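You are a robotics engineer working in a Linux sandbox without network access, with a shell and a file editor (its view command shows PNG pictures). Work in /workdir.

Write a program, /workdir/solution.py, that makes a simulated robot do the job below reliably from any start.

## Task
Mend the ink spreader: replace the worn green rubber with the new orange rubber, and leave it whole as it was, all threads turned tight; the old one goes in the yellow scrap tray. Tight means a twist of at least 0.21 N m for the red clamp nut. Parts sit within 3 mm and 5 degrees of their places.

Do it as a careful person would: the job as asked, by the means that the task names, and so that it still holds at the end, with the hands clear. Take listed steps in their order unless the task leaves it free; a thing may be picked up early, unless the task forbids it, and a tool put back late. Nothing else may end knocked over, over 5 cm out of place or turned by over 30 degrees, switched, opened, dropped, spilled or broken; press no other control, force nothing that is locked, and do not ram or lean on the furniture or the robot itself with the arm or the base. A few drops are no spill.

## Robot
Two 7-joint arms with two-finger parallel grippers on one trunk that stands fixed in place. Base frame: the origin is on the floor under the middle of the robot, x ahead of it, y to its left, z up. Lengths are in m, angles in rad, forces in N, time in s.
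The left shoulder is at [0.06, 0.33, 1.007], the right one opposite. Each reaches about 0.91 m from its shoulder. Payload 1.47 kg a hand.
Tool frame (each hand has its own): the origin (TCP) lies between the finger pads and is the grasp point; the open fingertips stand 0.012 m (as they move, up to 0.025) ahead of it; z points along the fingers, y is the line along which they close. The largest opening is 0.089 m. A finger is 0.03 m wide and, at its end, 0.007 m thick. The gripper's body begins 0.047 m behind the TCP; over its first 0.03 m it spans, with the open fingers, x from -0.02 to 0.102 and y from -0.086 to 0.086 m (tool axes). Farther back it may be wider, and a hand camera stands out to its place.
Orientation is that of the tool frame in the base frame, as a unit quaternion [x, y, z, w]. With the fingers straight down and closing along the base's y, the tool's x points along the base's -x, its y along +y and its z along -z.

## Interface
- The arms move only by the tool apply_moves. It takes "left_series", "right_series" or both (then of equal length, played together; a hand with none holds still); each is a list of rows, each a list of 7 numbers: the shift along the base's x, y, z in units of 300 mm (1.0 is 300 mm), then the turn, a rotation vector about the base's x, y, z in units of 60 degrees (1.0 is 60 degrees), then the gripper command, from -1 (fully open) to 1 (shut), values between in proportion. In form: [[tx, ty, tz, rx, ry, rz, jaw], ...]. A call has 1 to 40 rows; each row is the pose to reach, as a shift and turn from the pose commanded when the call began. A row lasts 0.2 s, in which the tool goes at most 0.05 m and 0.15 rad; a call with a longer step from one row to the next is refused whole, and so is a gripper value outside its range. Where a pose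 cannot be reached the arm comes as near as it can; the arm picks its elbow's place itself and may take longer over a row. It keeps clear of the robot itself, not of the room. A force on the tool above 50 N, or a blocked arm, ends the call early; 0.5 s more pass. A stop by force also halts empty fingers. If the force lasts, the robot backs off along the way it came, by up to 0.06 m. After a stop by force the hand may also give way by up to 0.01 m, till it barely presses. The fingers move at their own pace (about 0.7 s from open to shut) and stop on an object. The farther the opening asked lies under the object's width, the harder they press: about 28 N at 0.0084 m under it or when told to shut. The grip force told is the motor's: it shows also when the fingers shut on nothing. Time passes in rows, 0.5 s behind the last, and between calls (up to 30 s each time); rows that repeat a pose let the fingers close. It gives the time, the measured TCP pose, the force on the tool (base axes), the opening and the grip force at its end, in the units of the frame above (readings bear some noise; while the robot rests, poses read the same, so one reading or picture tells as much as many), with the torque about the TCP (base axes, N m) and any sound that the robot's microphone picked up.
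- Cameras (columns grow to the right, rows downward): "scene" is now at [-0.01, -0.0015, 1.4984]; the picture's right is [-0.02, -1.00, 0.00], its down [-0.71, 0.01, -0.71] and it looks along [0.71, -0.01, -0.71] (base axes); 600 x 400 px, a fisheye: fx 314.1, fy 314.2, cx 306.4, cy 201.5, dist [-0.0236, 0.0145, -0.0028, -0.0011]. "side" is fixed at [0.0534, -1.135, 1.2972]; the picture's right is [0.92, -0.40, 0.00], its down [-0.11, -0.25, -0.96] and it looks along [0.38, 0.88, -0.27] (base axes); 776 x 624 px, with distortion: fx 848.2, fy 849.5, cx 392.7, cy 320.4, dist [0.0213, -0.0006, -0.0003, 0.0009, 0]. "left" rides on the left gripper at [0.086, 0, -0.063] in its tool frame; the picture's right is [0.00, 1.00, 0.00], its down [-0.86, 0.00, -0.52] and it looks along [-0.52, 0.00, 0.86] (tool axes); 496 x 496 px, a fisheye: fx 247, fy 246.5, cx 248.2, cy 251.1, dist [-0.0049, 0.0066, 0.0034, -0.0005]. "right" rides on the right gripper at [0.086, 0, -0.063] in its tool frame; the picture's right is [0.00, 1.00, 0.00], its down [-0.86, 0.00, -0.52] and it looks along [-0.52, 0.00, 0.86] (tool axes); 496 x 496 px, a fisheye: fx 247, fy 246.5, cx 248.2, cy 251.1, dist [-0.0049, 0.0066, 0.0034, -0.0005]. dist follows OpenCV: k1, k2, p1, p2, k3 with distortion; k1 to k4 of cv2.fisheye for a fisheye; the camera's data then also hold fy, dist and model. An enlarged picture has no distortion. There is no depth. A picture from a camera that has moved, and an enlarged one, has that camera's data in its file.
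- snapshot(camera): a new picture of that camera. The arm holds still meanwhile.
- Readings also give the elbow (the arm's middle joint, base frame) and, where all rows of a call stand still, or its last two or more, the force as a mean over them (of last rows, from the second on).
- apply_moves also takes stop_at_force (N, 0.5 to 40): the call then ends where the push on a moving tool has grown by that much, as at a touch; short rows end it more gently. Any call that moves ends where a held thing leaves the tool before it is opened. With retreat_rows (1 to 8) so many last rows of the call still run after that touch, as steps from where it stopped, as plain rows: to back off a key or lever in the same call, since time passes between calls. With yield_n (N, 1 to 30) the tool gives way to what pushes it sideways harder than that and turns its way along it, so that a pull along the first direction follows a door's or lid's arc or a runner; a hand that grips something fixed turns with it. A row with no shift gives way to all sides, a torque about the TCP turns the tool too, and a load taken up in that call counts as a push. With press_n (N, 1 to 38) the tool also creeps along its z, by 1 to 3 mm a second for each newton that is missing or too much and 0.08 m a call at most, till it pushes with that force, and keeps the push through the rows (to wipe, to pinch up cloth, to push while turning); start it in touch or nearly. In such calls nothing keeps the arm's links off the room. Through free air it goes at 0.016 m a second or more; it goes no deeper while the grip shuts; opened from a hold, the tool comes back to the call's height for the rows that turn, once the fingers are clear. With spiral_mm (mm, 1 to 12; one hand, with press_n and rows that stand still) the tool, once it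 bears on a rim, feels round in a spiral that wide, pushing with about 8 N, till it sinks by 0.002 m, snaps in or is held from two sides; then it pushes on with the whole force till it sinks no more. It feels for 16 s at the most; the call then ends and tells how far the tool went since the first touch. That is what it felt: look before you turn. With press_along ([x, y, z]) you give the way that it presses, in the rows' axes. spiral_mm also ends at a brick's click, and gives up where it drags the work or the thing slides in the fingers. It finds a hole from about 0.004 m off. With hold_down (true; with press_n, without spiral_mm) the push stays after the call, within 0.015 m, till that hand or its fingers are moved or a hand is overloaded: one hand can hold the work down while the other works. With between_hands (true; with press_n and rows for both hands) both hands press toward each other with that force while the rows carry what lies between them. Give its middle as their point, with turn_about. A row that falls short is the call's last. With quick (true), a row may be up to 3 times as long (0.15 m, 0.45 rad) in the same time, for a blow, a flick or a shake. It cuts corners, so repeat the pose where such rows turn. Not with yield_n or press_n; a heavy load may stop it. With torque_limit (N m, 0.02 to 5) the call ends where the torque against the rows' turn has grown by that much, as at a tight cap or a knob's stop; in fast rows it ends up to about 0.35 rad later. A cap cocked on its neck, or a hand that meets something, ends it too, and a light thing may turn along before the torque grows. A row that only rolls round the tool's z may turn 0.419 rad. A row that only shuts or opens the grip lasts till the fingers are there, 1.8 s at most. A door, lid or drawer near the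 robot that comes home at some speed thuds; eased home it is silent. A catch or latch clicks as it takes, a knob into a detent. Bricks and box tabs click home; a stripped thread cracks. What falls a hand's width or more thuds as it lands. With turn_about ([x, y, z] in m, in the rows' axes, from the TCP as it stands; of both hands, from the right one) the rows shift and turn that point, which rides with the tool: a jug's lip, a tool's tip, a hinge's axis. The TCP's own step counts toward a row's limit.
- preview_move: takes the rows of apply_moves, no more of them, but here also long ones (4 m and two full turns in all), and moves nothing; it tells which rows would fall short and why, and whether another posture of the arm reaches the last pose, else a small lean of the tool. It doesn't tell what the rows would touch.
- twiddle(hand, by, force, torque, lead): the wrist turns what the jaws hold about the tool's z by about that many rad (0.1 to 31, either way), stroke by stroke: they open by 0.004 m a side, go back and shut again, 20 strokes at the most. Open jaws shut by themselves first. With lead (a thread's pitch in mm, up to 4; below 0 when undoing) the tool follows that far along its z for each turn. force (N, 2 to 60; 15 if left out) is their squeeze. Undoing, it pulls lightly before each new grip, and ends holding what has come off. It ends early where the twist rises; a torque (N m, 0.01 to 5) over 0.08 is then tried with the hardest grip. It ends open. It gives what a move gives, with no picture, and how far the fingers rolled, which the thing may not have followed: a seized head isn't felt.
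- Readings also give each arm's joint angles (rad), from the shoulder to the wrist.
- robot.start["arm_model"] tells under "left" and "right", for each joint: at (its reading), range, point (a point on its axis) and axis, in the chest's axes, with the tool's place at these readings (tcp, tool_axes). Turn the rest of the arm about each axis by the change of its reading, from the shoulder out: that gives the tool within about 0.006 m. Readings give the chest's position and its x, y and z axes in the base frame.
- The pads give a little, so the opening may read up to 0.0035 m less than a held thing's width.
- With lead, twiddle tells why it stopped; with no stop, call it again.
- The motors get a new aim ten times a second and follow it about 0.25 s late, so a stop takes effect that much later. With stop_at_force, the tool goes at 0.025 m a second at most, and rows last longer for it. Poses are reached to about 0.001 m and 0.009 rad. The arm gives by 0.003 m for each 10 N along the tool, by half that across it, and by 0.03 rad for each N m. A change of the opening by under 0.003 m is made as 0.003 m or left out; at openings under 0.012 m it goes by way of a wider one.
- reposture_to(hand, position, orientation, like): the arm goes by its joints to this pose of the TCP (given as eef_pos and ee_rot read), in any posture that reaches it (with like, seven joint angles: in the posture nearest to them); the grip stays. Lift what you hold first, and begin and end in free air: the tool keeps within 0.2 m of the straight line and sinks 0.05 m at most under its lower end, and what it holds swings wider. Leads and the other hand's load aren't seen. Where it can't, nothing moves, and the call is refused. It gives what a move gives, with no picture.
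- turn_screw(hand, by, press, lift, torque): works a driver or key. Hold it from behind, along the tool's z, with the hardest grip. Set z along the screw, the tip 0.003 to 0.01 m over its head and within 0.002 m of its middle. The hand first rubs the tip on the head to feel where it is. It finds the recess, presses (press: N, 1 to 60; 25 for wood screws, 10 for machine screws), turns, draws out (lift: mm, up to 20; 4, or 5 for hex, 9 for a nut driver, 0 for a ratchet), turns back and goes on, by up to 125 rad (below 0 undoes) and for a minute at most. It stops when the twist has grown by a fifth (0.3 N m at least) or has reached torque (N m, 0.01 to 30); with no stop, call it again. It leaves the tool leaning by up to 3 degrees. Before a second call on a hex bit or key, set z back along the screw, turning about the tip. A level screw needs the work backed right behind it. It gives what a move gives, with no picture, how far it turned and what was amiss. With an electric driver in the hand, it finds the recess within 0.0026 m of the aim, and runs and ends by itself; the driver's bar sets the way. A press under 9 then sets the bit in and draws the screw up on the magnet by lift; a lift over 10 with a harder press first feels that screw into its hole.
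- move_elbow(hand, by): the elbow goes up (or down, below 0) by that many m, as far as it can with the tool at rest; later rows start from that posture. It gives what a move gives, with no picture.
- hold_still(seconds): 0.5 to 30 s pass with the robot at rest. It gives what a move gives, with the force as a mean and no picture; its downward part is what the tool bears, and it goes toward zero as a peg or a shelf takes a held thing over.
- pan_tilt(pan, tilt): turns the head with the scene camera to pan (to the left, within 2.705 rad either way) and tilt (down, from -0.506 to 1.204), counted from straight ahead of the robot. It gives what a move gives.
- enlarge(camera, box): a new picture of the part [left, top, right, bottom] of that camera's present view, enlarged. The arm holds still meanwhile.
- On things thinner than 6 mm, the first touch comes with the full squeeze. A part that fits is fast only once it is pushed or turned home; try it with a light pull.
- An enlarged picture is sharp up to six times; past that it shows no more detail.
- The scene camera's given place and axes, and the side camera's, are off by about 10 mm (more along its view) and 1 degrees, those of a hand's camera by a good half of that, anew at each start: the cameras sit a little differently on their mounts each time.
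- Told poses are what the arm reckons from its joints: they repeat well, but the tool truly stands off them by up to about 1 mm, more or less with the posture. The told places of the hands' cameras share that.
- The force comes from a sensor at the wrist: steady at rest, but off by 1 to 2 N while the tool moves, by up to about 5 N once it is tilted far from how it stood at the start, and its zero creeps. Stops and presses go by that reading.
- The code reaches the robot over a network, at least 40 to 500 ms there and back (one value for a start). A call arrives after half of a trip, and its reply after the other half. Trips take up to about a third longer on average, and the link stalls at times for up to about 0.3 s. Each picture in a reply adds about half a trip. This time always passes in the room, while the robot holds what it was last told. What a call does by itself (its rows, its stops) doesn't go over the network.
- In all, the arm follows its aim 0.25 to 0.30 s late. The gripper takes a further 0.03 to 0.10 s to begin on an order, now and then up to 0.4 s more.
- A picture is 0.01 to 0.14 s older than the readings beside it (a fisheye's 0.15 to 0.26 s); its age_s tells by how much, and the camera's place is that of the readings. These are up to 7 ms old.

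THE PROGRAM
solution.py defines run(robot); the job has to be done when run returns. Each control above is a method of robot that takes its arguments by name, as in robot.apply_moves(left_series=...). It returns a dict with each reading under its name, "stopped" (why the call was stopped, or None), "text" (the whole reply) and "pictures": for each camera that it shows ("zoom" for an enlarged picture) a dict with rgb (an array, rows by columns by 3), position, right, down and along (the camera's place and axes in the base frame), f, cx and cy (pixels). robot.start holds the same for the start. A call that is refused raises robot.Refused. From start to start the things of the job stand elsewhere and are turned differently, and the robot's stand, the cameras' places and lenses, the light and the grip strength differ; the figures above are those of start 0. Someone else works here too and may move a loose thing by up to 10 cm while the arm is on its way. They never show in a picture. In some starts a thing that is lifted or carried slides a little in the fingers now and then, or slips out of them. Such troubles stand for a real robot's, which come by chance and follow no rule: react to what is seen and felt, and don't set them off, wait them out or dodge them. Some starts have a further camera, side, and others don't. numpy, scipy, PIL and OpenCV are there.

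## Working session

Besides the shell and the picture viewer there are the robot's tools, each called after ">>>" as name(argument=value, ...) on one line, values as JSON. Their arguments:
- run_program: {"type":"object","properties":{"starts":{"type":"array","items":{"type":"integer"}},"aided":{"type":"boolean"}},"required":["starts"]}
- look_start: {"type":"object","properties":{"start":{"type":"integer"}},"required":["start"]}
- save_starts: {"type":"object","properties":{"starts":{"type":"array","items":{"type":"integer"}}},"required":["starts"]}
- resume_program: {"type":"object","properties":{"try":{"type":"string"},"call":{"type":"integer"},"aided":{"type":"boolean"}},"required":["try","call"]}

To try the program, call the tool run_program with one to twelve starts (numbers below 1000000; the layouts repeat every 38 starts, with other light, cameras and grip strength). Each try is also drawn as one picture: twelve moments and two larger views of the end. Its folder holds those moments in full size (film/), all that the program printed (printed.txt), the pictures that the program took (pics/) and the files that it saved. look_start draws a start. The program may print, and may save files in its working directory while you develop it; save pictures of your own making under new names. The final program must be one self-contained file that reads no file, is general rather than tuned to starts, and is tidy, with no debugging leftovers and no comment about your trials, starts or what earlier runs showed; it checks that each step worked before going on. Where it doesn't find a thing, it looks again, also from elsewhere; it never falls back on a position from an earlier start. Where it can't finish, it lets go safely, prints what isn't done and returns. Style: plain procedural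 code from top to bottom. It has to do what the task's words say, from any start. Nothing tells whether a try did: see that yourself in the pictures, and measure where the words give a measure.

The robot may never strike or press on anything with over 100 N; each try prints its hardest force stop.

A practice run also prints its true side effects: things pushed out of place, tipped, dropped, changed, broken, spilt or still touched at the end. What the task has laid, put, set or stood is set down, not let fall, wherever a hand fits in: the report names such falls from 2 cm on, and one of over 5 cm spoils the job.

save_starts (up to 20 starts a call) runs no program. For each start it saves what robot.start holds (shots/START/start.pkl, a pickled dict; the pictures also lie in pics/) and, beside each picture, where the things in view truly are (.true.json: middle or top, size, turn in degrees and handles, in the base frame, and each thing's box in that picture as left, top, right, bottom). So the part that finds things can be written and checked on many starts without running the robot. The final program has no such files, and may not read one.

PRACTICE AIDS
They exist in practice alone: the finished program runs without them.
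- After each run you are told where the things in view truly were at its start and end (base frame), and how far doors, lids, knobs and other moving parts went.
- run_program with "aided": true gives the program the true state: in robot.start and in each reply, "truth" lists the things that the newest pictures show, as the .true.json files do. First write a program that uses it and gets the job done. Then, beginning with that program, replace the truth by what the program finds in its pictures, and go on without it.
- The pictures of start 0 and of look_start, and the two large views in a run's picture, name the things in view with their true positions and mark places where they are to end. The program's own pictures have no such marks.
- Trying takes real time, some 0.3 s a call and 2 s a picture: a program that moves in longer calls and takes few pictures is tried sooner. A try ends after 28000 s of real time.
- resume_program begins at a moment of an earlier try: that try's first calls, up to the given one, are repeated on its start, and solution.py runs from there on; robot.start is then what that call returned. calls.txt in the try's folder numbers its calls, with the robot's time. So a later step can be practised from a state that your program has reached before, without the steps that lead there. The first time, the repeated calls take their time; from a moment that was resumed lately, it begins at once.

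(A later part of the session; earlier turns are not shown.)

```bash
cd /workdir; cat src/a_base.py
```

```text
"""Mend the ink spreader: swap the worn green rubber for the new orange one.

A flat part's pose is [x, y, yaw]: the point midway between its two holes (or studs) and
the bearing of its back, which for the holder is the side of the handle.
"""
import cv2
import numpy as np
from scipy.optimize import least_squares
from scipy.spatial.transform import Rotation

# The spreader's build (m). Each hand corrects these heights by one touch.
BENCH = 0.85
RUBBER_THICK, BAR_THICK, NUT_THICK = 0.009, 0.008, 0.013
PLATE_TOP = BENCH + 0.008
RUBBER_TOP = PLATE_TOP + RUBBER_THICK
BAR_TOP = RUBBER_TOP + BAR_THICK
NUT_TOP = BAR_TOP + NUT_THICK
STUD_TOP = BENCH + 0.037
HANDLE_TOP = BENCH + 0.022
STOCK_TOP = BENCH + 0.025
TRAY_FLOOR, TRAY_RIM = BENCH + 0.004, BENCH + 0.025
STUD = 0.072                # a stud's distance from the middle
HALF_LENGTH = 0.110
NUT_WIDTH = 0.031
LEAD = 0.00125 / (2 * np.pi)  # thread advance per rad

# The robot.
FULL_OPEN = 0.0888
CAMERA_PLACE = np.array([0.086, 0.0, -0.063])
CAMERA_AXES = np.array([[0.0, 1.0, 0.0], [-0.85604, 0.0, -0.51691], [-0.51691, 0.0, 0.85604]])
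UP = np.array([0.0, 0.0, 1.0])


class Failed(Exception):
    """A step could not be done."""


# ---------------------------------------------------------------- geometry

def spot(pose, left=0.0, back=0.0, z=0.0):
    """The point that lies so far to the left and to the back of a pose, at height z."""
    c, s = np.cos(pose[2]), np.sin(pose[2])
    x, y = pose[0] + back * c - left * s, pose[1] + back * s + left * c
    return np.stack(np.broadcast_arrays(x, y, z), -1)


def pose_between(right, left):
    """The pose of a part from the places of its right and left hole."""
    return np.array([(right[0] + left[0]) / 2, (right[1] + left[1]) / 2,
                     np.arctan2(right[0] - left[0], left[1] - right[1])])


def wrap(angle):
    return (angle + np.pi) % (2 * np.pi) - np.pi


def gap(a, b):
    """Level distance between two points or poses."""
    return float(np.hypot(a[0] - b[0], a[1] - b[1]))


def at_height(point, z):
    return np.array([point[0], point[1], z])


# ---------------------------------------------------------------- arms

def orientation(yaw, pitch=0.0):
    """Fingers down, turned by yaw; pitch raises the camera's side."""
    return Rotation.from_euler('ZY', [yaw, np.pi + pitch])


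def new_hand(robot, name):
    """A hand's record: what it was last told, its last reading and its calibration."""
    hand = {'robot': robot, 'name': name, 'side': 1 if name == 'left' else -1,
            'reply': robot.start, 'width': FULL_OPEN, 'yaw': 0.0, 'pitch': 0.0,
            'mount': np.zeros(7), 'shifts': [], 'rise': 0.0}
    hand['shoulder'] = np.array([0.06, 0.33 * hand['side'], 1.007])
    take_present_pose(hand)
    return hand


def reading(hand, what):
    return np.array(hand['reply'][hand['name'] + '_' + what], float)


def take_present_pose(hand):
    """Go on from where the hand is, after a call that did not end where it was sent."""
    hand['pos'] = reading(hand, 'eef_pos')
    hand['rot'] = Rotation.from_quat(reading(hand, 'ee_rot'))
    x_axis = hand['rot'].as_matrix()[:, 0]
    hand['yaw'] += wrap(np.arctan2(-x_axis[1], -x_axis[0]) - hand['yaw'])


def row(shift, turn, width):
    return [float(v) for v in (*(np.asarray(shift) / 0.3), *(np.asarray(turn) / (np.pi / 3)),
                               1 - 2 * width / FULL_OPEN)]


def play(hand, rows, **options):
    hand['reply'] = hand['robot'].apply_moves(**{hand['name'] + '_series': rows}, **options)
    return hand['reply']['stopped']


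def move(hand, pos=None, yaw=None, pitch=None, width=None, step=0.045, guard=None, rest=0):
    """Go straight to a pose. With guard (N) it ends at a touch. Returns whether it got there."""
    pos = hand['pos'] if pos is None else np.asarray(pos, float)
    yaw = hand['yaw'] if yaw is None else yaw
    pitch = hand['pitch'] if pitch is None else pitch
    if abs(yaw - hand['yaw']) > 3.0 and not move(hand, (pos + hand['pos']) / 2, (yaw + hand['yaw']) / 2,
                                                 pitch, width, step, guard):
        return False
    hand['width'] = hand['width'] if width is None else width
    shift = pos - hand['pos']
    turn = (orientation(yaw, pitch) * hand['rot'].inv()).as_rotvec()
    options = {'stop_at_force': guard} if guard else {}
    if not guard and hand['width'] > 0 and np.linalg.norm(turn) > 0.5:
        options['quick'] = True
    turn_step = 0.3 if 'quick' in options else 0.14
    count = int(np.ceil(max(np.linalg.norm(shift) / step, np.linalg.norm(turn) / turn_step, 1)))
    count = min(count, 40 - rest)
    rows = [row(shift * k / count, turn * k / count, hand['width']) for k in range(1, count + 1)]
    stopped = play(hand, rows + rows[-1:] * rest, **options)
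    start = hand['pos']
    hand.update(pos=pos, yaw=yaw, pitch=pitch, rot=orientation(yaw, pitch))
    now = reading(hand, 'eef_pos')
    if stopped and guard and np.linalg.norm(turn) < 0.02 and shift.any():
        hand['pos'] = start + shift * ((now - start) @ shift) / (shift @ shift)
    elif stopped or np.linalg.norm(now - pos) > 0.008:
        take_present_pose(hand)
        return False
    return not stopped


def lift_to(hand, z, **options):
    return move(hand, at_height(hand['pos'], z), **options)


def set_jaws(hand, width):
    """Open to a width, or shut hard with 0. Returns the opening that results."""
    move(hand, width=width)
    return float(reading(hand, 'width'))


def holds(hand, width):
    return abs(reading(hand, 'width') - width) < 0.005 and reading(hand, 'grasp_force') > 5


def rest_force(hand):
    """The upward force on the tool at rest."""
    hand['reply'] = hand['robot'].hold_still(seconds=0.5)
    return float(reading(hand, 'wrist_force')[2])


def tool_height(hand, tips, width):
    """The TCP height that puts the fingertips at a height; they reach out as they close."""
    ahead = np.interp(width, [0.0, 0.02, 0.03, 0.04, 0.05, 0.06, 0.07, 0.089],
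                      [0.0248, 0.0258, 0.0254, 0.0246, 0.0232, 0.0216, 0.0194, 0.012])
    return tips + ahead + hand['rise']


def reach_limit(z):
    """How far from its shoulder, measured level, an upright tool can work at height z."""
    return 0.076 + np.sqrt(0.642 ** 2 - (z + 0.247 - 1.007) ** 2)


def in_reach(hand, pos):
    """The nearest point to pos at the same height that the upright tool reaches."""
    share = min(1.0, reach_limit(pos[2]) / gap(pos, hand['shoulder']))
    return at_height(hand['shoulder'] + (np.asarray(pos) - hand['shoulder']) * share, pos[2])


def travel(hand, pos, yaw, width=None, height=BENCH + 0.095):
    """Go over the things on the bench to a pose above them, and come to rest there."""
    pos = in_reach(hand, pos)
    if gap(pos, hand['pos']) > 0.004 and hand['pos'][2] < min(height, pos[2]) - 0.002:
        move(hand, in_reach(hand, at_height(hand['pos'], min(height, pos[2]))))
    if not move(hand, pos, yaw, 0.0, width, rest=2):
        raise Failed('the %s hand cannot get to its place' % hand['name'])


def stand_by(hand):
    """Rise and wait on the hand's own side, out of the other's way."""
    travel(hand, np.array([0.44, 0.34 * hand['side'], BENCH + 0.18]), hand['side'] * np.pi / 2)


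# ---------------------------------------------------------------- cameras

def mounted(told, mount):
    """A camera with its mount's shift, turn and focal error taken out."""
    return dict(told, place=told['place'] + mount[:3] @ told['axes'],
                axes=Rotation.from_rotvec(mount[3:6]).as_matrix() @ told['axes'],
                f=told['f'] * (1 + mount[6]), fy=told['fy'] * (1 + mount[6]))


def look(hand, box=None):
    """A picture of the resting hand's camera, placed in the frame of that arm's readings."""
    if box is None:
        picture = hand['robot'].snapshot(camera=hand['name'])['pictures'][hand['name']]
    else:
        picture = hand['robot'].enlarge(camera=hand['name'], box=box)['pictures']['zoom']
    axes = np.array([picture['right'], picture['down'], picture['along']])
    tool_axes = axes.T @ CAMERA_AXES
    tool_place = np.array(picture['position']) - tool_axes @ CAMERA_PLACE
    hand['shifts'].append(tool_place - reading(hand, 'eef_pos'))
    shift = np.median(hand['shifts'][-9:], axis=0)
    told = {'rgb': np.asarray(picture['rgb'], np.float32), 'place': picture['position'] - shift,
            'axes': axes, 'f': picture['f'], 'fy': picture.get('fy', picture['f']),
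            'cx': picture['cx'], 'cy': picture['cy'],
            'dist': picture['dist'] if picture.get('model') == 'fisheye' else None,
            'tool_place': tool_place - shift, 'tool_axes': tool_axes}
    return dict(mounted(told, hand['mount']), told=told)


def project(view, points):
    """The pixels at which points are seen."""
    ray = (np.asarray(points) - view['place']) @ view['axes'].T
    if view['dist'] is None:
        scale = 1 / np.maximum(ray[..., 2], 1e-6)
    else:
        radius = np.hypot(ray[..., 0], ray[..., 1]) + 1e-12
        angle = np.arctan2(radius, ray[..., 2])
        scale = angle * np.polyval([*view['dist'][::-1], 1], angle ** 2) / radius
    return np.stack([view['cx'] + view['f'] * scale * ray[..., 0],
                     view['cy'] + view['fy'] * scale * ray[..., 1]], -1)


def colours(view, points):
    """The colours seen at a two-dimensional array of points; black outside the picture."""
    pixels = project(view, points).astype(np.float32)
    return cv2.remap(view['rgb'], pixels[..., 0], pixels[..., 1], cv2.INTER_LINEAR)


def plane_grid(centre, z, half, cell):
    """A level square of points: rows run along x, columns along y."""
    steps = np.arange(-round(half / cell), round(half / cell) + 1) * cell
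    return spot([centre[0], centre[1], 0.0], steps[None, :], steps[:, None], z)


def ramp(value, low, high):
    return np.clip((value - low) / (high - low), 0, 1)


def colour_match(rgb, colour):
    """How well each pixel has a part's colour, from 0 to 1."""
    r, g, b = rgb[..., 0], rgb[..., 1], rgb[..., 2]
    if colour == 'red':
        return ramp((r - g - np.maximum(g - b, (b - g) / 2)) / (r + 25), 0.08, 0.2)
    if colour == 'green':
        return ramp((g - np.maximum(r, b)) / (g + 25), 0.02, 0.1)
    warmth = (r - b) / (r + 25)
    yellowness = (g - b) / np.maximum(r - b, 1)
    if colour == 'orange':
        return ramp(warmth, 0.2, 0.35) * ramp(yellowness, 0.1, 0.25) * ramp(yellowness, 0.92, 0.8)
    if colour == 'yellow':
        return ramp(warmth, 0.12, 0.25) * ramp(yellowness, 0.65, 0.8)
    return ramp(warmth, 0.04, 0.14) * ramp(warmth, 0.6, 0.5) * ramp(yellowness, 0.1, 0.3) * ramp(r, 50, 80)


def find_patch(view, colour, size, z, centre, half, turn=np.pi / 2):
    """The best rectangle (length, width) of a colour at a height: (pose of its middle, score)."""
    cell = 0.002
    grid = plane_grid(centre, z, half, cell)
    match = colour_match(colours(view, grid), colour).astype(np.float32)
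    kernel_grid = plane_grid([0, 0], 0, np.hypot(*size) / 2 + 0.02, cell)
    best, best_score = None, -1.0
    for yaw in np.arange(-turn, turn, np.radians(2.5)):
        back = kernel_grid[..., 0] * np.cos(yaw) + kernel_grid[..., 1] * np.sin(yaw)
        left = kernel_grid[..., 1] * np.cos(yaw) - kernel_grid[..., 0] * np.sin(yaw)
        outside = np.maximum(abs(left) - size[0] / 2, abs(back) - size[1] / 2)
        inner, border = outside < 0, (outside >= 0) & (outside < 0.016)
        kernel = (inner / inner.sum() - border / border.sum()).astype(np.float32)
        score = cv2.filter2D(match, -1, kernel, borderType=cv2.BORDER_CONSTANT)
        peak = np.unravel_index(score.argmax(), score.shape)
        if score[peak] > best_score:
            best, best_score = np.array([*grid[peak][:2], yaw]), float(score[peak])
    return best, best_score


def nut_hole(view, point):
    """The middle of the hole in a nut's upper face, from a point near it; None if not seen."""
    point = np.array(point, float)
    for _ in range(3):
        grid = plane_grid(point, point[2], 0.011, 0.00025)
        radius = np.linalg.norm(grid - point, axis=-1)
        rgb = colours(view, grid)
        red = rgb[..., 0] - (rgb[..., 1] + rgb[..., 2]) / 2
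        face = np.median(red[(radius > 0.0065) & (radius < 0.010)])
        hole = np.percentile(red[radius < 0.0045], 50)
        weight = ramp((face - red) / max(face - hole, 8), 0.25, 0.75) * (radius < 0.0075)
        if weight.sum() < 100:
            return None
        point = (grid * weight[..., None]).sum((0, 1)) / weight.sum()
    diameter = 2 * np.sqrt(weight.sum() / np.pi) * 0.00025
    return point if 0.0068 < diameter < 0.011 else None


def find_nuts(view, z, centre, half):
    """The middles of the red nuts whose upper faces lie at about that height, best first."""
    grid = plane_grid(centre, z, half + 0.02, 0.001)
    match = colour_match(colours(view, grid), 'red').astype(np.float32)
    radius = np.linalg.norm(plane_grid([0, 0], 0, 0.022, 0.001), axis=-1)
    face, hole, around = (radius > 0.006) & (radius < 0.0145), radius < 0.003, (radius > 0.018) & (radius < 0.022)
    kernel = face / face.sum() - 0.4 * hole / hole.sum() - 0.5 * around / around.sum()
    score = cv2.filter2D(match, -1, kernel.astype(np.float32), borderType=cv2.BORDER_CONSTANT)
    nuts = []
    while score.max() > 0.5:
        peak = grid[np.unravel_index(score.argmax(), score.shape)]
        score[np.linalg.norm(grid - peak, axis=-1) < 0.025] = 0
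        middle = nut_hole(view, peak)
        if middle is not None:
            nuts.append(middle)
    return nuts


def find_whole_spreader(view, centre, half):
    """The pose of the assembled spreader from its two nuts and the handle behind them."""
    nuts = sorted(find_nuts(view, NUT_TOP, centre, half), key=lambda nut: nut[1])
    best, best_share = None, 0.3
    for i, right in enumerate(nuts):
        for left in nuts[i + 1:]:
            if abs(gap(right, left) - 2 * STUD) < 0.016:
                pose = pose_between(right, left)
                handle = plane_grid(spot(pose, 0, 0.052), HANDLE_TOP, 0.02, 0.002)
                share = colour_match(colours(view, handle), 'wood').mean()
                if share > best_share:
                    best, best_share = pose, share
    return best
```

```bash
cd /workdir; cat src/b_prep.py; echo -----------; cat src/dev_head.py; echo ----------; cat src/x1.py; cat build.sh; cat mont.py
```

```text
# ---------------------------------------------------------------- getting ready

def survey(hand, find, what):
    """Look over the hand's side of the bench from one place after another until find sees its thing."""
    side = hand['side']
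    for x, y, z, yaw in ((0.54, 0.18, 0.25, 0.15), (0.60, 0.10, 0.22, 0.5), (0.46, 0.28, 0.30, 0.15),
                         (0.62, 0.26, 0.22, 1.2), (0.52, 0.02, 0.28, 0.6), (0.56, 0.20, 0.25, 3.1)):
        travel(hand, np.array([x, y * side, BENCH + z]), yaw * side, FULL_OPEN)
        found = find(look(hand))
        if found is not None:
            return found
    raise Failed('%s is not to be seen' % what)


def see_spreader(view):
    return find_whole_spreader(view, [0.58, 0.0], 0.32)


def see_tray(view):
    pose, score = find_patch(view, 'yellow', (0.28, 0.13), TRAY_RIM - 0.005, [0.58, -0.28], 0.36)
    return pose if score > 0.6 else None


def see_stock(view):
    pose, score = find_patch(view, 'orange', (0.22, 0.048), STOCK_TOP, [0.58, 0.28], 0.36)
    return pose if score > 0.6 else None


def calibrate(hand, spreader):
    """Work out how the hand's camera sits from views of the two nuts. Returns the spreader's pose."""
    side = hand['side']
    for _ in range(3):
        sightings = []
        for yaw, z in ((1.0, 0.15), (3.0, 0.15), (4.9, 0.15), (4.7, 0.085), (3.0, 0.085), (1.3, 0.085)):
            travel(hand, spot(spreader, 0.05 * side, -0.005, BENCH + z), yaw * side, FULL_OPEN)
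            view = look(hand)
            for nut in find_nuts(view, NUT_TOP, spreader, 0.12):
                for end in (-1, 1):
                    if gap(nut, spot(spreader, end * STUD)) < 0.035:
                        sightings.append((view['told'], end, project(view, nut)))

        def misfit(guess):
            errors = [guess[:7] / ([0.02] * 3 + [0.035] * 3 + [0.01])]
            for told, end, pixel in sightings:
                view, nut = mounted(told, guess[:7]), spot(guess[7:], end * STUD, 0, NUT_TOP)
                errors.append((project(view, nut) - pixel) / view['f'] * np.linalg.norm(nut - view['place']) * 1000)
            return np.concatenate(errors)

        if len(sightings) >= 7:
            fit = least_squares(misfit, np.r_[np.zeros(7), spreader], x_scale=0.001, loss='soft_l1', f_scale=0.3)
            note('calib', len(sightings), fit.x * 1000, np.abs(fit.fun[7:]).max(), np.std(fit.fun[7:]))
            if np.percentile(abs(fit.fun[7:]), 85) < 0.7:
                hand['mount'] = fit.x[:7]
                return fit.x[7:]
        spreader = survey(hand, see_spreader, 'the spreader')
    raise Failed('the %s camera could not be calibrated' % hand['name'])


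def locate_whole(hand, spreader):
    """Hover over the hand's end of the assembled spreader and measure its pose afresh."""
    side = hand['side']
    for attempt in range(5):
        travel(hand, spot(spreader, side * 0.04, 0, BENCH + 0.125), spreader[2] + side * np.pi / 2)
        seen = find_whole_spreader(look(hand), spreader, 0.2)
        if seen is not None and gap(seen, spreader) < 0.02 and abs(seen[2] - spreader[2]) < 0.2:
            return seen
        spreader = survey(hand, see_spreader, 'the spreader') if seen is None else seen
    raise Failed('the spreader is not where it was seen')


def feel_height(hand, spreader):
    """Touch the clamp bar with the shut fingers, to know this arm's height error."""
    for _ in range(3):
        above = spot(spreader, hand['side'] * 0.032, 0, BAR_TOP + 0.04)
        travel(hand, above, spreader[2] + hand['side'] * np.pi / 2, 0.0)
        hand['rise'] = 0.0
        expected = tool_height(hand, BAR_TOP, 0.0)
        touched = not lift_to(hand, expected - 0.006, step=0.003, guard=2.5)
        rise = reading(hand, 'eef_pos')[2] - expected
        lift_to(hand, above[2] + 0.01)
        note('rise', rise)
        if touched and abs(rise) < 0.005:
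            hand['rise'] = rise
            return
        spreader = locate_whole(hand, spreader)
    raise Failed('the clamp bar is not at its height')

-----------
# ---- development wrapper
import time as _time, pickle as _pickle, builtins as _b, traceback as _tb
_LOG = open('log.txt', 'w'); _VIEWS = []; _N = [0]; _LAST = {}
def note(*a):
    _LOG.write('## ' + ' '.join(np.array2string(x, precision=4, suppress_small=True) if isinstance(x, np.ndarray) else (f'{x:.4f}' if isinstance(x, float) else str(x)) for x in a) + '\n'); _LOG.flush()
def print(*a):
    _b.print(*a); note('PRINT', *a)
_NAMES = {'spreader holder':'holder','new orange rubber':'new','clamp bar':'bar','red clamp nut':'nut','worn green rubber':'old','yellow scrap tray':'tray','rubber stock board':'board'}
class _Proxy:
    def __init__(s, r): s._r = r; s.start = r.start; s.Refused = r.Refused; s.truth = r.start.get('truth'); s.clock = 0
    def __getattr__(s, name):
        def call(**kw):
            import sys
            who = []; f = sys._getframe(1)
            while f and len(who) < 7:
                who.append(f.f_code.co_name); f = f.f_back
            who = '<'.join([w for w in who if w not in ('play','move','run','_run','lift_to','<module>','_run_code')][:3])
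            r = getattr(s._r, name)(**kw); _N[0] += 1
            hs = [h for h in ('left','right') if h+'_series' in kw or kw.get('hand') == h] or ([_LAST['h']] if name == 'hold_still' and 'h' in _LAST else [])
            line = f"{_N[0]} {name[:5]} {who}"
            s.clock = r.get('clock', s.clock)
            for h in hs:
                if h+'_eef_pos' not in r: continue
                _LAST['h'] = h
                m = Rotation.from_quat(r[h+'_ee_rot']).as_matrix()
                line += f" {h[0]} t={r['clock']} p={r[h+'_eef_pos']} yaw={np.degrees(np.arctan2(-m[1,0],-m[0,0])):.1f} pit={np.degrees(m[2,0]):.1f} F={r[h+'_wrist_force']} T={r[h+'_torque']} w={r[h+'_width']} g={r[h+'_grasp_force']} q7={r[h+'_joint angles'][6]}"
            ex = [l[:110] for l in r['text'].split('\n') if not l.startswith(('clock','left_','right_','chest','head','left joints','right joints','taken')) and 'has an f' not in l]
            if ex: line += ' !! ' + ' | '.join(ex)
            if r.get('pictures'): line += f' pic{len(_VIEWS)}'
            _LOG.write(line + '\n')
            if r.get('truth') and r.get('pictures'):
                s.truth = r['truth']
                t = [f"{_NAMES[t['name']]} {t['centre']} {t['yaw']:.0f}/{t['tilt']}" for t in r['truth'] if t['name'] in _NAMES]
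                new = [x for x in t if x not in _LAST.setdefault('t', set())]; _LAST['t'] |= set(t)
                if new: _LOG.write('      truth: ' + '; '.join(new) + '\n')
            _LOG.flush()
            if r.get('pictures'): _VIEWS.append({'who': who, 'call': _N[0], 'truth': r.get('truth')})
            return r
        return call
_look = look
def look(hand, box=None):
    v = _look(hand, box)
    _VIEWS[-1].update({k: x for k, x in v.items() if k not in ('rgb', 'told')}, hand=hand['name'])
    return v
def _wrap_run(fn):
    def _run(robot):
        t0 = _time.time()
        try: fn(_Proxy(robot))
        except Exception: note(_tb.format_exc()); raise
        finally:
            _pickle.dump(_VIEWS, open('views.pkl', 'wb')); note('real', _time.time() - t0)
    return _run
----------
def wrist_middle(hand):
    return hand['yaw'] - hand['side'] * reading(hand, 'joint angles')[6]

def roll_rows(start, end, rise0, rise1, width, pace=0.41):
    count = int(np.ceil(abs(end - start) / pace))
    return [row(UP * (rise0 + (rise1 - rise0) * k / count), UP * (start + (end - start) * k / count), width) for k in range(1, count + 1)]

def undo(hand, nut):
    STROKE = 5.6
    first = wrist_middle(hand) - STROKE / 2
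    travel(hand, at_height(nut, NUT_TOP + 0.04), first, 0.046)
    nut = min(find_nuts(look(hand), NUT_TOP, nut, 0.03), key=lambda n: gap(n, nut))
    move(hand, at_height(nut, tool_height(hand, BAR_TOP + 0.002, NUT_WIDTH)), step=0.006, guard=5)
    set_jaws(hand, 0); look(hand)
    play(hand, roll_rows(0, STROKE, 0, LEAD * STROKE, 0))
    hand['pos'] = hand['pos'] + UP * LEAD * STROKE; hand['yaw'] += STROKE; hand['rot'] = orientation(hand['yaw'])
    for k in range(6):
        rows = [row([0,0,0],[0,0,0],0.042)] + roll_rows(0, -STROKE, 0, 0, 0.042) + [row([0,0,0], -UP*STROKE, 0)] + roll_rows(-STROKE, 0, 0, LEAD * STROKE, 0)
        play(hand, rows); hand['pos'] = hand['pos'] + UP * LEAD * STROKE
        if k == 3:
            note('pull on thread', rest_force(hand)); z = hand['pos'][2]
            lift_to(hand, z + 0.004, step=0.002); note('pulled', rest_force(hand)); look(hand); lift_to(hand, z, step=0.002)
    note('before', rest_force(hand))
    lift_to(hand, hand['pos'][2] + 0.004, step=0.002); note('after', rest_force(hand))
    lift_to(hand, hand['pos'][2] + 0.012, rest=2); look(hand)

def tpose(robot, name, off=0.0):
    t = [t for t in robot.truth if t['name'] == name][0]
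    p = np.array([t['centre'][0], t['centre'][1], np.radians(t['yaw'] + 90)])
    return np.array([*spot(p, 0, off)[:2], p[2]])

def put(hand, p, yaw, zc):
    travel(hand, at_height(p, hand['pos'][2]), yaw)
    lift_to(hand, zc + 0.008)
    lift_to(hand, zc - 0.004, step=0.003, guard=3); note('put at', reading(hand, 'eef_pos')[2] - zc)

def run(robot):
    L, R = new_hand(robot, 'left'), new_hand(robot, 'right')
    stock = survey(L, see_stock, 'stock'); stand_by(L)
    tray = survey(R, see_tray, 'tray')
    sp = survey(R, see_spreader, 'spreader'); note(stock, tray, sp)
    sp = calibrate(R, sp); feel_height(R, sp); stand_by(R)
    sp = calibrate(L, sp); feel_height(L, sp); stand_by(L)
    for hand in (R, L):
        s = hand['side']
        if s < 0: sp = locate_whole(hand, sp)
        else: travel(hand, spot(sp, s * 0.068, 0, BENCH + 0.115), sp[2] + s * np.pi / 2)
        undo(hand, spot(sp, s * STUD))
        put(hand, spot(sp, s * 0.095, 0.064), sp[2] + s * np.pi / 2, tool_height(hand, BENCH + 0.002, NUT_WIDTH))
        set_jaws(hand, 0.045)
        travel(hand, spot(sp, s * 0.068, 0, BENCH + 0.115), sp[2] + s * np.pi / 2); look(hand)
        if s < 0: stand_by(hand)
    for hand, name, off, back, width, bottom in ((L, 'clamp bar', 0, 0, 0.026, RUBBER_TOP), (R, 'worn green rubber', 0.009, -0.009, 0.048, PLATE_TOP)):
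        s = hand['side']
        travel(hand, spot(sp, s * 0.068, back, BENCH + 0.115), sp[2] + s * np.pi / 2, width + 0.014); look(hand)
        sp = tpose(robot, name, off); yaw = sp[2] + s * np.pi / 2
        z = tool_height(hand, bottom + 0.0012, width)
        travel(hand, spot(sp, s * 0.068, back, z + 0.03), yaw); look(hand)
        lift_to(hand, z, step=0.005, guard=5); set_jaws(hand, 0); note('weight0', rest_force(hand)); look(hand)
        for dz in (0.005, 0.015, 0.04):
            lift_to(hand, z + dz, step=0.004); note('weight', rest_force(hand)); look(hand)
        robot.snapshot(camera='side')
        if s > 0:
            put(hand, spot(sp, s * 0.068, 0.06), yaw, z + HANDLE_TOP - bottom)
        else:
            lift_to(hand, z + 0.05)
            put(hand, spot(tray, s * 0.068, 0), tray[2] + s * np.pi / 2, z + TRAY_FLOOR - bottom)
        set_jaws(hand, width + 0.014); lift_to(hand, BENCH + 0.115, rest=2); look(hand); stand_by(hand)
    hand = L; s = 1
    travel(hand, spot(sp, s * 0.04, 0, BENCH + 0.125), sp[2] + s * np.pi / 2, 0.062); look(hand)
    travel(hand, spot(sp, s * 0.068, 0, BENCH + 0.085), sp[2] + s * np.pi / 2, 0.062); look(hand)
    look(hand, [190, 240, 310, 360])
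    travel(hand, spot(stock, s * 0.04, 0, BENCH + 0.125), stock[2] + s * np.pi / 2, 0.062); look(hand)
    st = tpose(robot, 'new orange rubber'); yaw = st[2] + s * np.pi / 2
    z = tool_height(hand, STOCK_TOP - RUBBER_THICK + 0.0012, 0.048)
    travel(hand, spot(st, s * 0.068, 0, z + 0.03), yaw); look(hand)
    lift_to(hand, z, step=0.005, guard=5); set_jaws(hand, 0); note('weight0', rest_force(hand)); look(hand)
    lift_to(hand, z + 0.04, step=0.01); note('weight', rest_force(hand)); look(hand)
    travel(hand, spot(sp, s * 0.068, -0.05, z + 0.04), sp[2] + s * np.pi / 2); look(hand)
    travel(hand, spot(sp, s * 0.068, -0.009, z + 0.03), sp[2] + s * np.pi / 2); look(hand)
    robot.snapshot(camera='side')
    _pickle.dump([{k: v for k, v in h.items() if k != 'robot'} for h in (L, R)] + [sp], open('state.pkl', 'wb'))
#!/bin/bash
# usage: build.sh part...   (development build with logging)
cd /workdir/src; { cat a_base.py dev_head.py "$@"; echo; echo "run = _wrap_run(run)"; } > ../solution.py; python3 -m py_compile ../solution.py && echo built
import sys
from PIL import Image, ImageDraw
def mont(out, files, cols=3, size=None):
    ims=[Image.open(f).convert('RGB') for f in files]
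    w=size or max(i.width for i in ims); h=size or max(i.height for i in ims)
    rows=(len(ims)+cols-1)//cols
    W=Image.new('RGB',(w*min(cols,len(ims)),h*rows))
    for k,(i,f) in enumerate(zip(ims,files)):
        if size:
            s=min(w/i.width,h/i.height); i=i.resize((int(i.width*s),int(i.height*s)),Image.LANCZOS)
        ImageDraw.Draw(i).text((3,3),f.split('/')[-1],fill=(255,255,0))
        W.paste(i,((k%cols)*w,(k//cols)*h))
    W.save(out)
if __name__=='__main__':
    cols=int(sys.argv[2]); size=int(sys.argv[3]) or None
    mont(sys.argv[1],sys.argv[4:],cols,size)
```

```bash
cd /workdir; ls runs; for s in 0 5 9; do echo == $s; grep '##' runs/009_start$s/log.txt | cut -c1-220; done; ls runs/009_start0 runs/009_start0/pics
```

```text
003_start0
004_start0
005_start0
006_start0
007_start1
007_start16
007_start24
007_start29
007_start34
007_start8
009_start0
009_start5
009_start9
== 0
## [0.536  0.288  0.0873] [ 0.552 -0.294 -0.   ] [ 0.5881 -0.0147  0.2962]
## calib 11 [ -3.6838  -3.0045   1.3879  10.9037   2.0289   0.0961  -0.4497 588.2929
## rise 0.0000
## calib 12 [ -1.5332   2.54     4.4459  -3.9958 -10.8391  -5.2379   0.6748 588.5411
## rise -0.0005
## pull on thread 0.3000
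## pulled -4.3000
## before 0.4000
## after -0.1000
## put at 0.0003
## pull on thread -0.1000
## pulled -3.5000
## before 0.0000
## after -0.2000
## put at -0.0006
## weight0 0.5000
## weight -1.1000
## weight -1.0000
## weight -1.1000
## put at 0.0004
## weight0 0.2000
## weight -0.9000
## weight -0.8000
## weight -0.7000
## put at 0.0006
## weight0 0.2000
## weight -1.1000
## real 428.9787
== 5
## [ 0.546  0.228 -0.   ] [ 0.554  -0.344   0.0873] [ 0.518  -0.0566 -0.2405]
## calib 11 [  -3.5258    1.8006    4.2552   -4.6109  -10.1477   -7.6287   -0.2122
## rise 0.0000
## calib 11 [   2.0334    2.4482   12.189    -3.0874    4.7716    3.2876    0.1302
## rise -0.0007
## pull on thread 0.1000
## pulled -3.7000
## before 0.2000
## after -0.2000
## put at -0.0004
## pull on thread -0.2000
## pulled -4.3000
## before 0.1000
## after -0.5000
## put at 0.0006
## weight0 2.4000
## weight -1.5000
## weight -1.2000
## weight -1.3000
## put at -0.0008
## weight0 0.5000
## weight -1.2000
## weight -1.3000
## weight -1.3000
## put at 0.0011
## weight0 0.2000
## weight -1.2000
## real 477.6692
== 9
## [0.582  0.28   0.0436] [ 0.584  -0.308  -0.0436] [ 0.5922 -0.0354  0.1503]
## calib 9 [  9.3445  -1.4077   7.2832  -4.8826   3.1853   3.776   -0.123  589.7544
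## rise -0.0010
## calib 12 [ -2.675    6.3753  -7.4808   3.5428   4.4498   1.2394  -1.1393 588.9949
## rise -0.0007
## pull on thread 0.6000
## pulled -4.6000
## before 0.6000
## after 0.1000
## put at 0.0007
## pull on thread 0.1000
## pulled -3.8000
## before -0.4000
## after -0.3000
## put at -0.0005
## weight0 0.7000
## weight -1.6000
## weight -1.5000
## weight -1.2000
## put at -0.0008
## weight0 0.6000
## weight -0.4000
## weight -0.9000
## weight -0.9000
## put at -0.0008
## weight0 2.6000
## weight -1.4000
## real 481.5381
runs/009_start0:
calls.txt
film
film.png
log.txt
pics
printed.txt
solution.py
state.pkl
views.pkl

runs/009_start0/pics:
000_left.json
000_left.png
000_right.json
000_right.png
000_scene.json
000_scene.png
000_side.json
000_side.png
002_left.json
002_left.png
006_right.json
006_right.png
008_right.json
008_right.png
010_right.json
010_right.png
013_right.json
013_right.png
015_right.json
015_right.png
017_right.json
017_right.png
020_right.json
020_right.png
022_right.json
022_right.png
031_left.json
031_left.png
033_left.json
033_left.png
036_left.json
036_left.png
038_left.json
038_left.png
040_left.json
040_left.png
043_left.json
043_left.png
052_right.json
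052_right.png
056_right.json
056_right.png
059_right.json
059_right.png
073_right.json
073_right.png
083_right.json
083_right.png
091_right.json
091_right.png
096_left.json
096_left.png
100_left.json
100_left.png
112_left.json
112_left.png
122_left.json
122_left.png
131_left.json
131_left.png
133_left.json
133_left.png
135_left.json
135_left.png
140_left.json
140_left.png
143_left.json
143_left.png
146_left.json
146_left.png
149_left.json
149_left.png
150_side.json
150_side.png
157_left.json
157_left.png
160_right.json
160_right.png
162_right.json
162_right.png
167_right.json
167_right.png
170_right.json
170_right.png
173_right.json
173_right.png
176_right.json
176_right.png
177_side.json
177_side.png
185_right.json
185_right.png
188_left.json
188_left.png
190_left.json
190_left.png
191_zoom.json
191_zoom.png
194_left.json
194_left.png
197_left.json
197_left.png
201_left.json
201_left.png
204_left.json
204_left.png
206_left.json
206_left.png
208_left.json
208_left.png
209_side.json
209_side.png
```

```bash
cd /workdir; sed -n '/weight0/,$p' runs/009_start9/log.txt | cut -c1-260 | head -130
```

```text
## weight0 0.7000
113 snaps look<look<_run_module_as_main pic28
      truth: bar [0.591, -0.03, 0.871] -79/0
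114 apply  l t=251.0 p=[0.5774, 0.0365, 0.8961] yaw=100.7 pit=0.0 F=[-0.3, 0.1, -1.9] T=[0.06, -0.03, -0.01] w=0.0259 g=27.9 q7=-1.021
115 hold_ rest_force<_run_module_as_main l t=252.2 p=[0.5778, 0.0363, 0.8965] yaw=100.7 pit=0.0 F=[-1.1, -0.1, -1.6] T=[0.08, 0.01, 0.0] w=0.0259 g=28.3 q7=-1.021
## weight -1.6000
116 snaps look<look<_run_module_as_main pic29
      truth: bar [0.591, -0.031, 0.875] -79/0
117 apply  l t=254.1 p=[0.5782, 0.0362, 0.9077] yaw=100.7 pit=0.1 F=[0.0, 0.2, -1.4] T=[0.04, 0.0, -0.01] w=0.0259 g=28.0 q7=-1.016
118 hold_ rest_force<_run_module_as_main l t=255.4 p=[0.5779, 0.0363, 0.9072] yaw=100.7 pit=0.0 F=[-0.2, 0.1, -1.5] T=[0.06, -0.01, -0.01] w=0.0259 g=28.4 q7=-1.016
## weight -1.5000
119 snaps look<look<_run_module_as_main pic30
      truth: bar [0.591, -0.031, 0.886] -79/0
120 apply  l t=258.0 p=[0.5775, 0.0361, 0.932] yaw=100.7 pit=0.0 F=[0.1, -0.1, -1.2] T=[0.09, 0.02, -0.01] w=0.0259 g=28.1 q7=-1.005
121 hold_ rest_force<_run_module_as_main l t=259.3 p=[0.5773, 0.036, 0.9318] yaw=100.7 pit=0.0 F=[0.0, -0.1, -1.2] T=[0.09, 0.0, -0.01] w=0.0259 g=27.7 q7=-1.005
## weight -1.2000
122 snaps look<look<_run_module_as_main pic31
      truth: bar [0.59, -0.031, 0.91] -79/0
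123 snaps _run_module_as_main pic32
124 apply travel<put l t=261.8 p=[0.6362, 0.0473, 0.9319] yaw=100.7 pit=0.0 F=[0.0, 0.0, -1.4] T=[0.06, 0.0, -0.01] w=0.0259 g=27.8 q7=-1.07
125 apply put l t=262.9 p=[0.6364, 0.0476, 0.9047] yaw=100.7 pit=0.0 F=[-0.1, 0.3, -1.8] T=[0.04, -0.01, 0.0] w=0.0259 g=27.5 q7=-1.075
126 apply put l t=264.8 p=[0.6367, 0.0474, 0.8973] yaw=100.7 pit=0.1 F=[-0.1, 0.1, 0.3] T=[0.03, -0.04, 0.01] w=0.0259 g=27.8 q7=-1.077 !! stopped in row 5 (left hand): the force on the tool changed by as much as was asked; the commanded pose now li
## put at -0.0008
127 apply set_jaws l t=266.3 p=[0.6367, 0.0474, 0.8973] yaw=100.7 pit=0.1 F=[-0.2, 0.1, 0.0] T=[-0.03, -0.04, 0.0] w=0.0396 g=0.1 q7=-1.077
128 apply  l t=267.9 p=[0.6366, 0.0473, 0.9652] yaw=100.7 pit=0.1 F=[-0.2, -0.2, -0.3] T=[0.02, -0.04, -0.01] w=0.0396 g=0.0 q7=-1.052
129 snaps look<look<_run_module_as_main pic33
      truth: bar [0.65, -0.019, 0.876] -79/0
130 apply travel<stand_by l t=271.2 p=[0.4405, 0.3408, 1.0295] yaw=89.8 pit=0.1 F=[0.1, -0.2, -0.3] T=[0.02, 0.0, 0.0] w=0.0396 g=0.0 q7=-1.395
131 apply travel r t=274.0 p=[0.5938, -0.0992, 0.9635] yaw=-78.7 pit=-0.1 F=[0.1, 0.3, 0.6] T=[-0.04, 0.02, -0.02] w=0.0625 g=0.1 q7=-1.566
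132 snaps look<look<_run_module_as_main pic34
133 apply travel r t=276.1 p=[0.5937, -0.099, 0.9107] yaw=-78.7 pit=-0.1 F=[-0.7, -0.1, 0.4] T=[0.02, -0.09, -0.01] w=0.0625 g=0.1 q7=-1.585
134 snaps look<look<_run_module_as_main pic35
135 apply  r t=278.7 p=[0.5937, -0.099, 0.8806] yaw=-78.7 pit=-0.1 F=[-0.2, 0.3, 0.7] T=[-0.04, -0.03, -0.02] w=0.0625 g=0.1 q7=-1.599
136 apply set_jaws r t=280.5 p=[0.5937, -0.0989, 0.8809] yaw=-78.7 pit=-0.1 F=[0.0, 0.2, 0.6] T=[0.01, 0.0, -0.05] w=0.0464 g=27.8 q7=-1.599
137 hold_ rest_force<_run_module_as_main r t=281.8 p=[0.5937, -0.0989, 0.8809] yaw=-78.7 pit=-0.1 F=[0.0, 0.3, 0.6] T=[0.0, -0.01, -0.05] w=0.0464 g=27.7 q7=-1.597
## weight0 0.6000
138 snaps look<look<_run_module_as_main pic36
      truth: old [0.581, -0.032, 0.863] -79/1
139 apply  r t=283.5 p=[0.5937, -0.0988, 0.8852] yaw=-78.7 pit=-0.2 F=[-0.2, 0.1, -0.5] T=[-0.08, -0.04, -0.01] w=0.0464 g=27.7 q7=-1.593
140 hold_ rest_force<_run_module_as_main r t=284.8 p=[0.5937, -0.0988, 0.8852] yaw=-78.7 pit=-0.2 F=[-0.3, 0.2, -0.4] T=[-0.09, -0.05, -0.01] w=0.0464 g=27.0 q7=-1.593
## weight -0.4000
141 snaps look<look<_run_module_as_main pic37
      truth: old [0.581, -0.032, 0.867] -79/1
142 apply  r t=286.6 p=[0.5932, -0.099, 0.8956] yaw=-78.7 pit=-0.2 F=[-0.1, 0.0, -0.7] T=[-0.07, -0.02, -0.01] w=0.0464 g=27.4 q7=-1.6
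143 hold_ rest_force<_run_module_as_main r t=287.9 p=[0.5932, -0.0991, 0.8955] yaw=-78.7 pit=-0.2 F=[-0.3, 0.3, -0.9] T=[-0.1, -0.06, -0.02] w=0.0464 g=27.9 q7=-1.6
## weight -0.9000
144 snaps look<look<_run_module_as_main pic38
      truth: bar [0.649, -0.019, 0.876] -79/0; old [0.581, -0.032, 0.877] -79/1
145 apply  r t=290.6 p=[0.5935, -0.0987, 0.9206] yaw=-78.7 pit=-0.2 F=[-0.5, 0.1, -0.8] T=[-0.09, -0.07, -0.02] w=0.0464 g=27.8 q7=-1.583
146 hold_ rest_force<_run_module_as_main r t=291.9 p=[0.5934, -0.0986, 0.9202] yaw=-78.7 pit=-0.2 F=[-0.4, 0.2, -0.9] T=[-0.09, -0.07, -0.02] w=0.0464 g=27.7 q7=-1.583
## weight -0.9000
147 snaps look<look<_run_module_as_main pic39
      truth: old [0.581, -0.032, 0.902] -79/1
148 snaps _run_module_as_main pic40
149 apply  r t=293.8 p=[0.5934, -0.0987, 0.9304] yaw=-78.7 pit=-0.1 F=[-0.4, 0.3, -0.4] T=[-0.09, -0.07, -0.01] w=0.0464 g=27.7 q7=-1.576
150 apply travel<put r t=296.4 p=[0.5806, -0.3764, 0.9302] yaw=-92.1 pit=-0.4 F=[-0.3, 0.2, -0.8] T=[-0.11, -0.03, -0.02] w=0.0464 g=27.4 q7=-1.826
151 apply put r t=297.7 p=[0.5807, -0.3766, 0.8847] yaw=-92.1 pit=-0.4 F=[-0.4, 0.3, -0.6] T=[-0.12, -0.06, -0.02] w=0.0464 g=27.5 q7=-1.869
152 apply put r t=299.5 p=[0.5807, -0.3759, 0.8769] yaw=-92.1 pit=-0.1 F=[-0.3, 0.0, 0.5] T=[0.04, -0.01, -0.01] w=0.0464 g=27.6 q7=-1.878 !! stopped in row 5 (right hand): the force on the tool changed by as much as was asked; the commanded pose now l
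## put at -0.0008
153 apply set_jaws r t=300.8 p=[0.5807, -0.3759, 0.8769] yaw=-92.1 pit=-0.1 F=[-0.3, 0.0, 0.5] T=[0.0, -0.04, -0.01] w=0.0619 g=0.1 q7=-1.878
154 apply  r t=302.4 p=[0.5804, -0.3764, 0.9653] yaw=-92.1 pit=-0.2 F=[-0.5, 0.1, 0.5] T=[-0.02, -0.06, -0.02] w=0.0619 g=0.0 q7=-1.785
155 snaps look<look<_run_module_as_main pic41
      truth: old [0.579, -0.309, 0.858] -94/0; tray [0.598, -0.301, 0.862] -91/0
156 apply travel<stand_by r t=304.9 p=[0.4394, -0.3405, 1.0303] yaw=-89.8 pit=-0.2 F=[-0.3, -0.1, 0.6] T=[0.03, -0.04, -0.01] w=0.0619 g=0.0 q7=-1.321
157 apply travel l t=308.0 p=[0.5825, 0.0087, 0.9745] yaw=100.7 pit=0.0 F=[0.0, 0.1, 0.1] T=[-0.02, 0.0, 0.0] w=0.0616 g=0.0 q7=-0.937
158 snaps look<look<_run_module_as_main pic42
159 apply travel l t=310.0 p=[0.5771, 0.0364, 0.9348] yaw=100.7 pit=0.0 F=[-0.2, -0.2, -0.5] T=[0.03, -0.04, 0.0] w=0.0616 g=0.0 q7=-0.976
160 snaps look<look<_run_module_as_main pic43
161 enlar look<look<_run_module_as_main pic44
162 apply travel l t=311.9 p=[0.5772, 0.0372, 0.9446] yaw=100.7 pit=0.0 F=[-0.6, 0.0, -0.3] T=[0.0, -0.1, 0.0] w=0.0616 g=0.1 q7=-0.974
163 apply travel l t=314.5 p=[0.5809, 0.3205, 0.9747] yaw=92.4 pit=0.1 F=[0.1, -0.2, -0.3] T=[0.02, 0.01, 0.0] w=0.0616 g=0.1 q7=-1.595
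164 snaps look<look<_run_module_as_main pic45
165 apply travel l t=316.6 p=[0.587, 0.3482, 0.9198] yaw=93.8 pit=0.1 F=[0.0, 0.2, 0.0] T=[-0.03, -0.01, 0.0] w=0.0616 g=0.0 q7=-1.662
166 snaps look<look<_run_module_as_main pic46
167 apply  l t=319.2 p=[0.5864, 0.348, 0.8893] yaw=93.9 pit=0.1 F=[-0.4, 0.2, 0.0] T=[-0.03, -0.07, 0.0] w=0.0616 g=0.0 q7=-1.681
168 apply set_jaws l t=321.1 p=[0.5873, 0.3484, 0.8903] yaw=93.8 pit=0.1 F=[0.0, 0.0, 2.4] T=[0.0, 0.02, 0.0] w=0.0464 g=28.3 q7=-1.681
169 hold_ rest_force<_run_module_as_main l t=322.4 p=[0.5872, 0.3484, 0.8903] yaw=93.9 pit=0.1 F=[-0.1, 0.1, 2.6] T=[-0.02, 0.01, 0.0] w=0.0464 g=27.3 q7=-1.681
## weight0 2.6000
170 snaps look<look<_run_module_as_main pic47
      truth: new [0.592, 0.28, 0.87] -86/0
171 apply  l t=324.6 p=[0.5869, 0.3482, 0.9299] yaw=93.8 pit=-0.1 F=[0.0, -0.1, -1.4] T=[0.09, 0.0, 0.0] w=0.0464 g=27.9 q7=-1.649
172 hold_ rest_force<_run_module_as_main l t=326.0 p=[0.5869, 0.3481, 0.9296] yaw=93.8 pit=-0.1 F=[0.0, 0.0, -1.4] T=[0.07, 0.0, 0.0] w=0.0464 g=28.3 q7=-1.649
## weight -1.4000
173 snaps look<look<_run_module_as_main pic48
      truth: new [0.591, 0.28, 0.91] -86/0
174 apply travel l t=329.3 p=[0.5282, 0.0267, 0.93] yaw=100.6 pit=0.2 F=[-0.3, -0.3, -1.5] T=[0.11, -0.03, 0.0] w=0.0464 g=28.0 q7=-0.904
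175 snaps look<look<_run_module_as_main pic49
      truth: new [0.541, -0.04, 0.91] -80/0
176 apply travel l t=331.1 p=[0.5686, 0.0354, 0.9193] yaw=100.9 pit=0.2 F=[-0.1, 0.1, -1.1] T=[0.05, -0.02, -0.01] w=0.0464 g=28.2 q7=-0.963
177 snaps look<look<_run_module_as_main pic50
      truth: new [0.581, -0.032, 0.9] -79/0
178 snaps _run_module_as_main pic51
## real 481.5381
```

```bash
cd /workdir; P=runs/009_start0/pics; python3 mont.py viz/m1.png 4 496 $P/133_left.png $P/135_left.png $P/140_left.png $P/149_left.png $P/157_left.png $P/160_right.png $P/167_right.png $P/176_right.png; python3 mont.py viz/m2.png 4 496 $P/185_right.png $P/188_left.png $P/190_left.png $P/191_zoom.png $P/194_left.png $P/201_left.png $P/206_left.png $P/208_left.png
```

```text
(no output)
```

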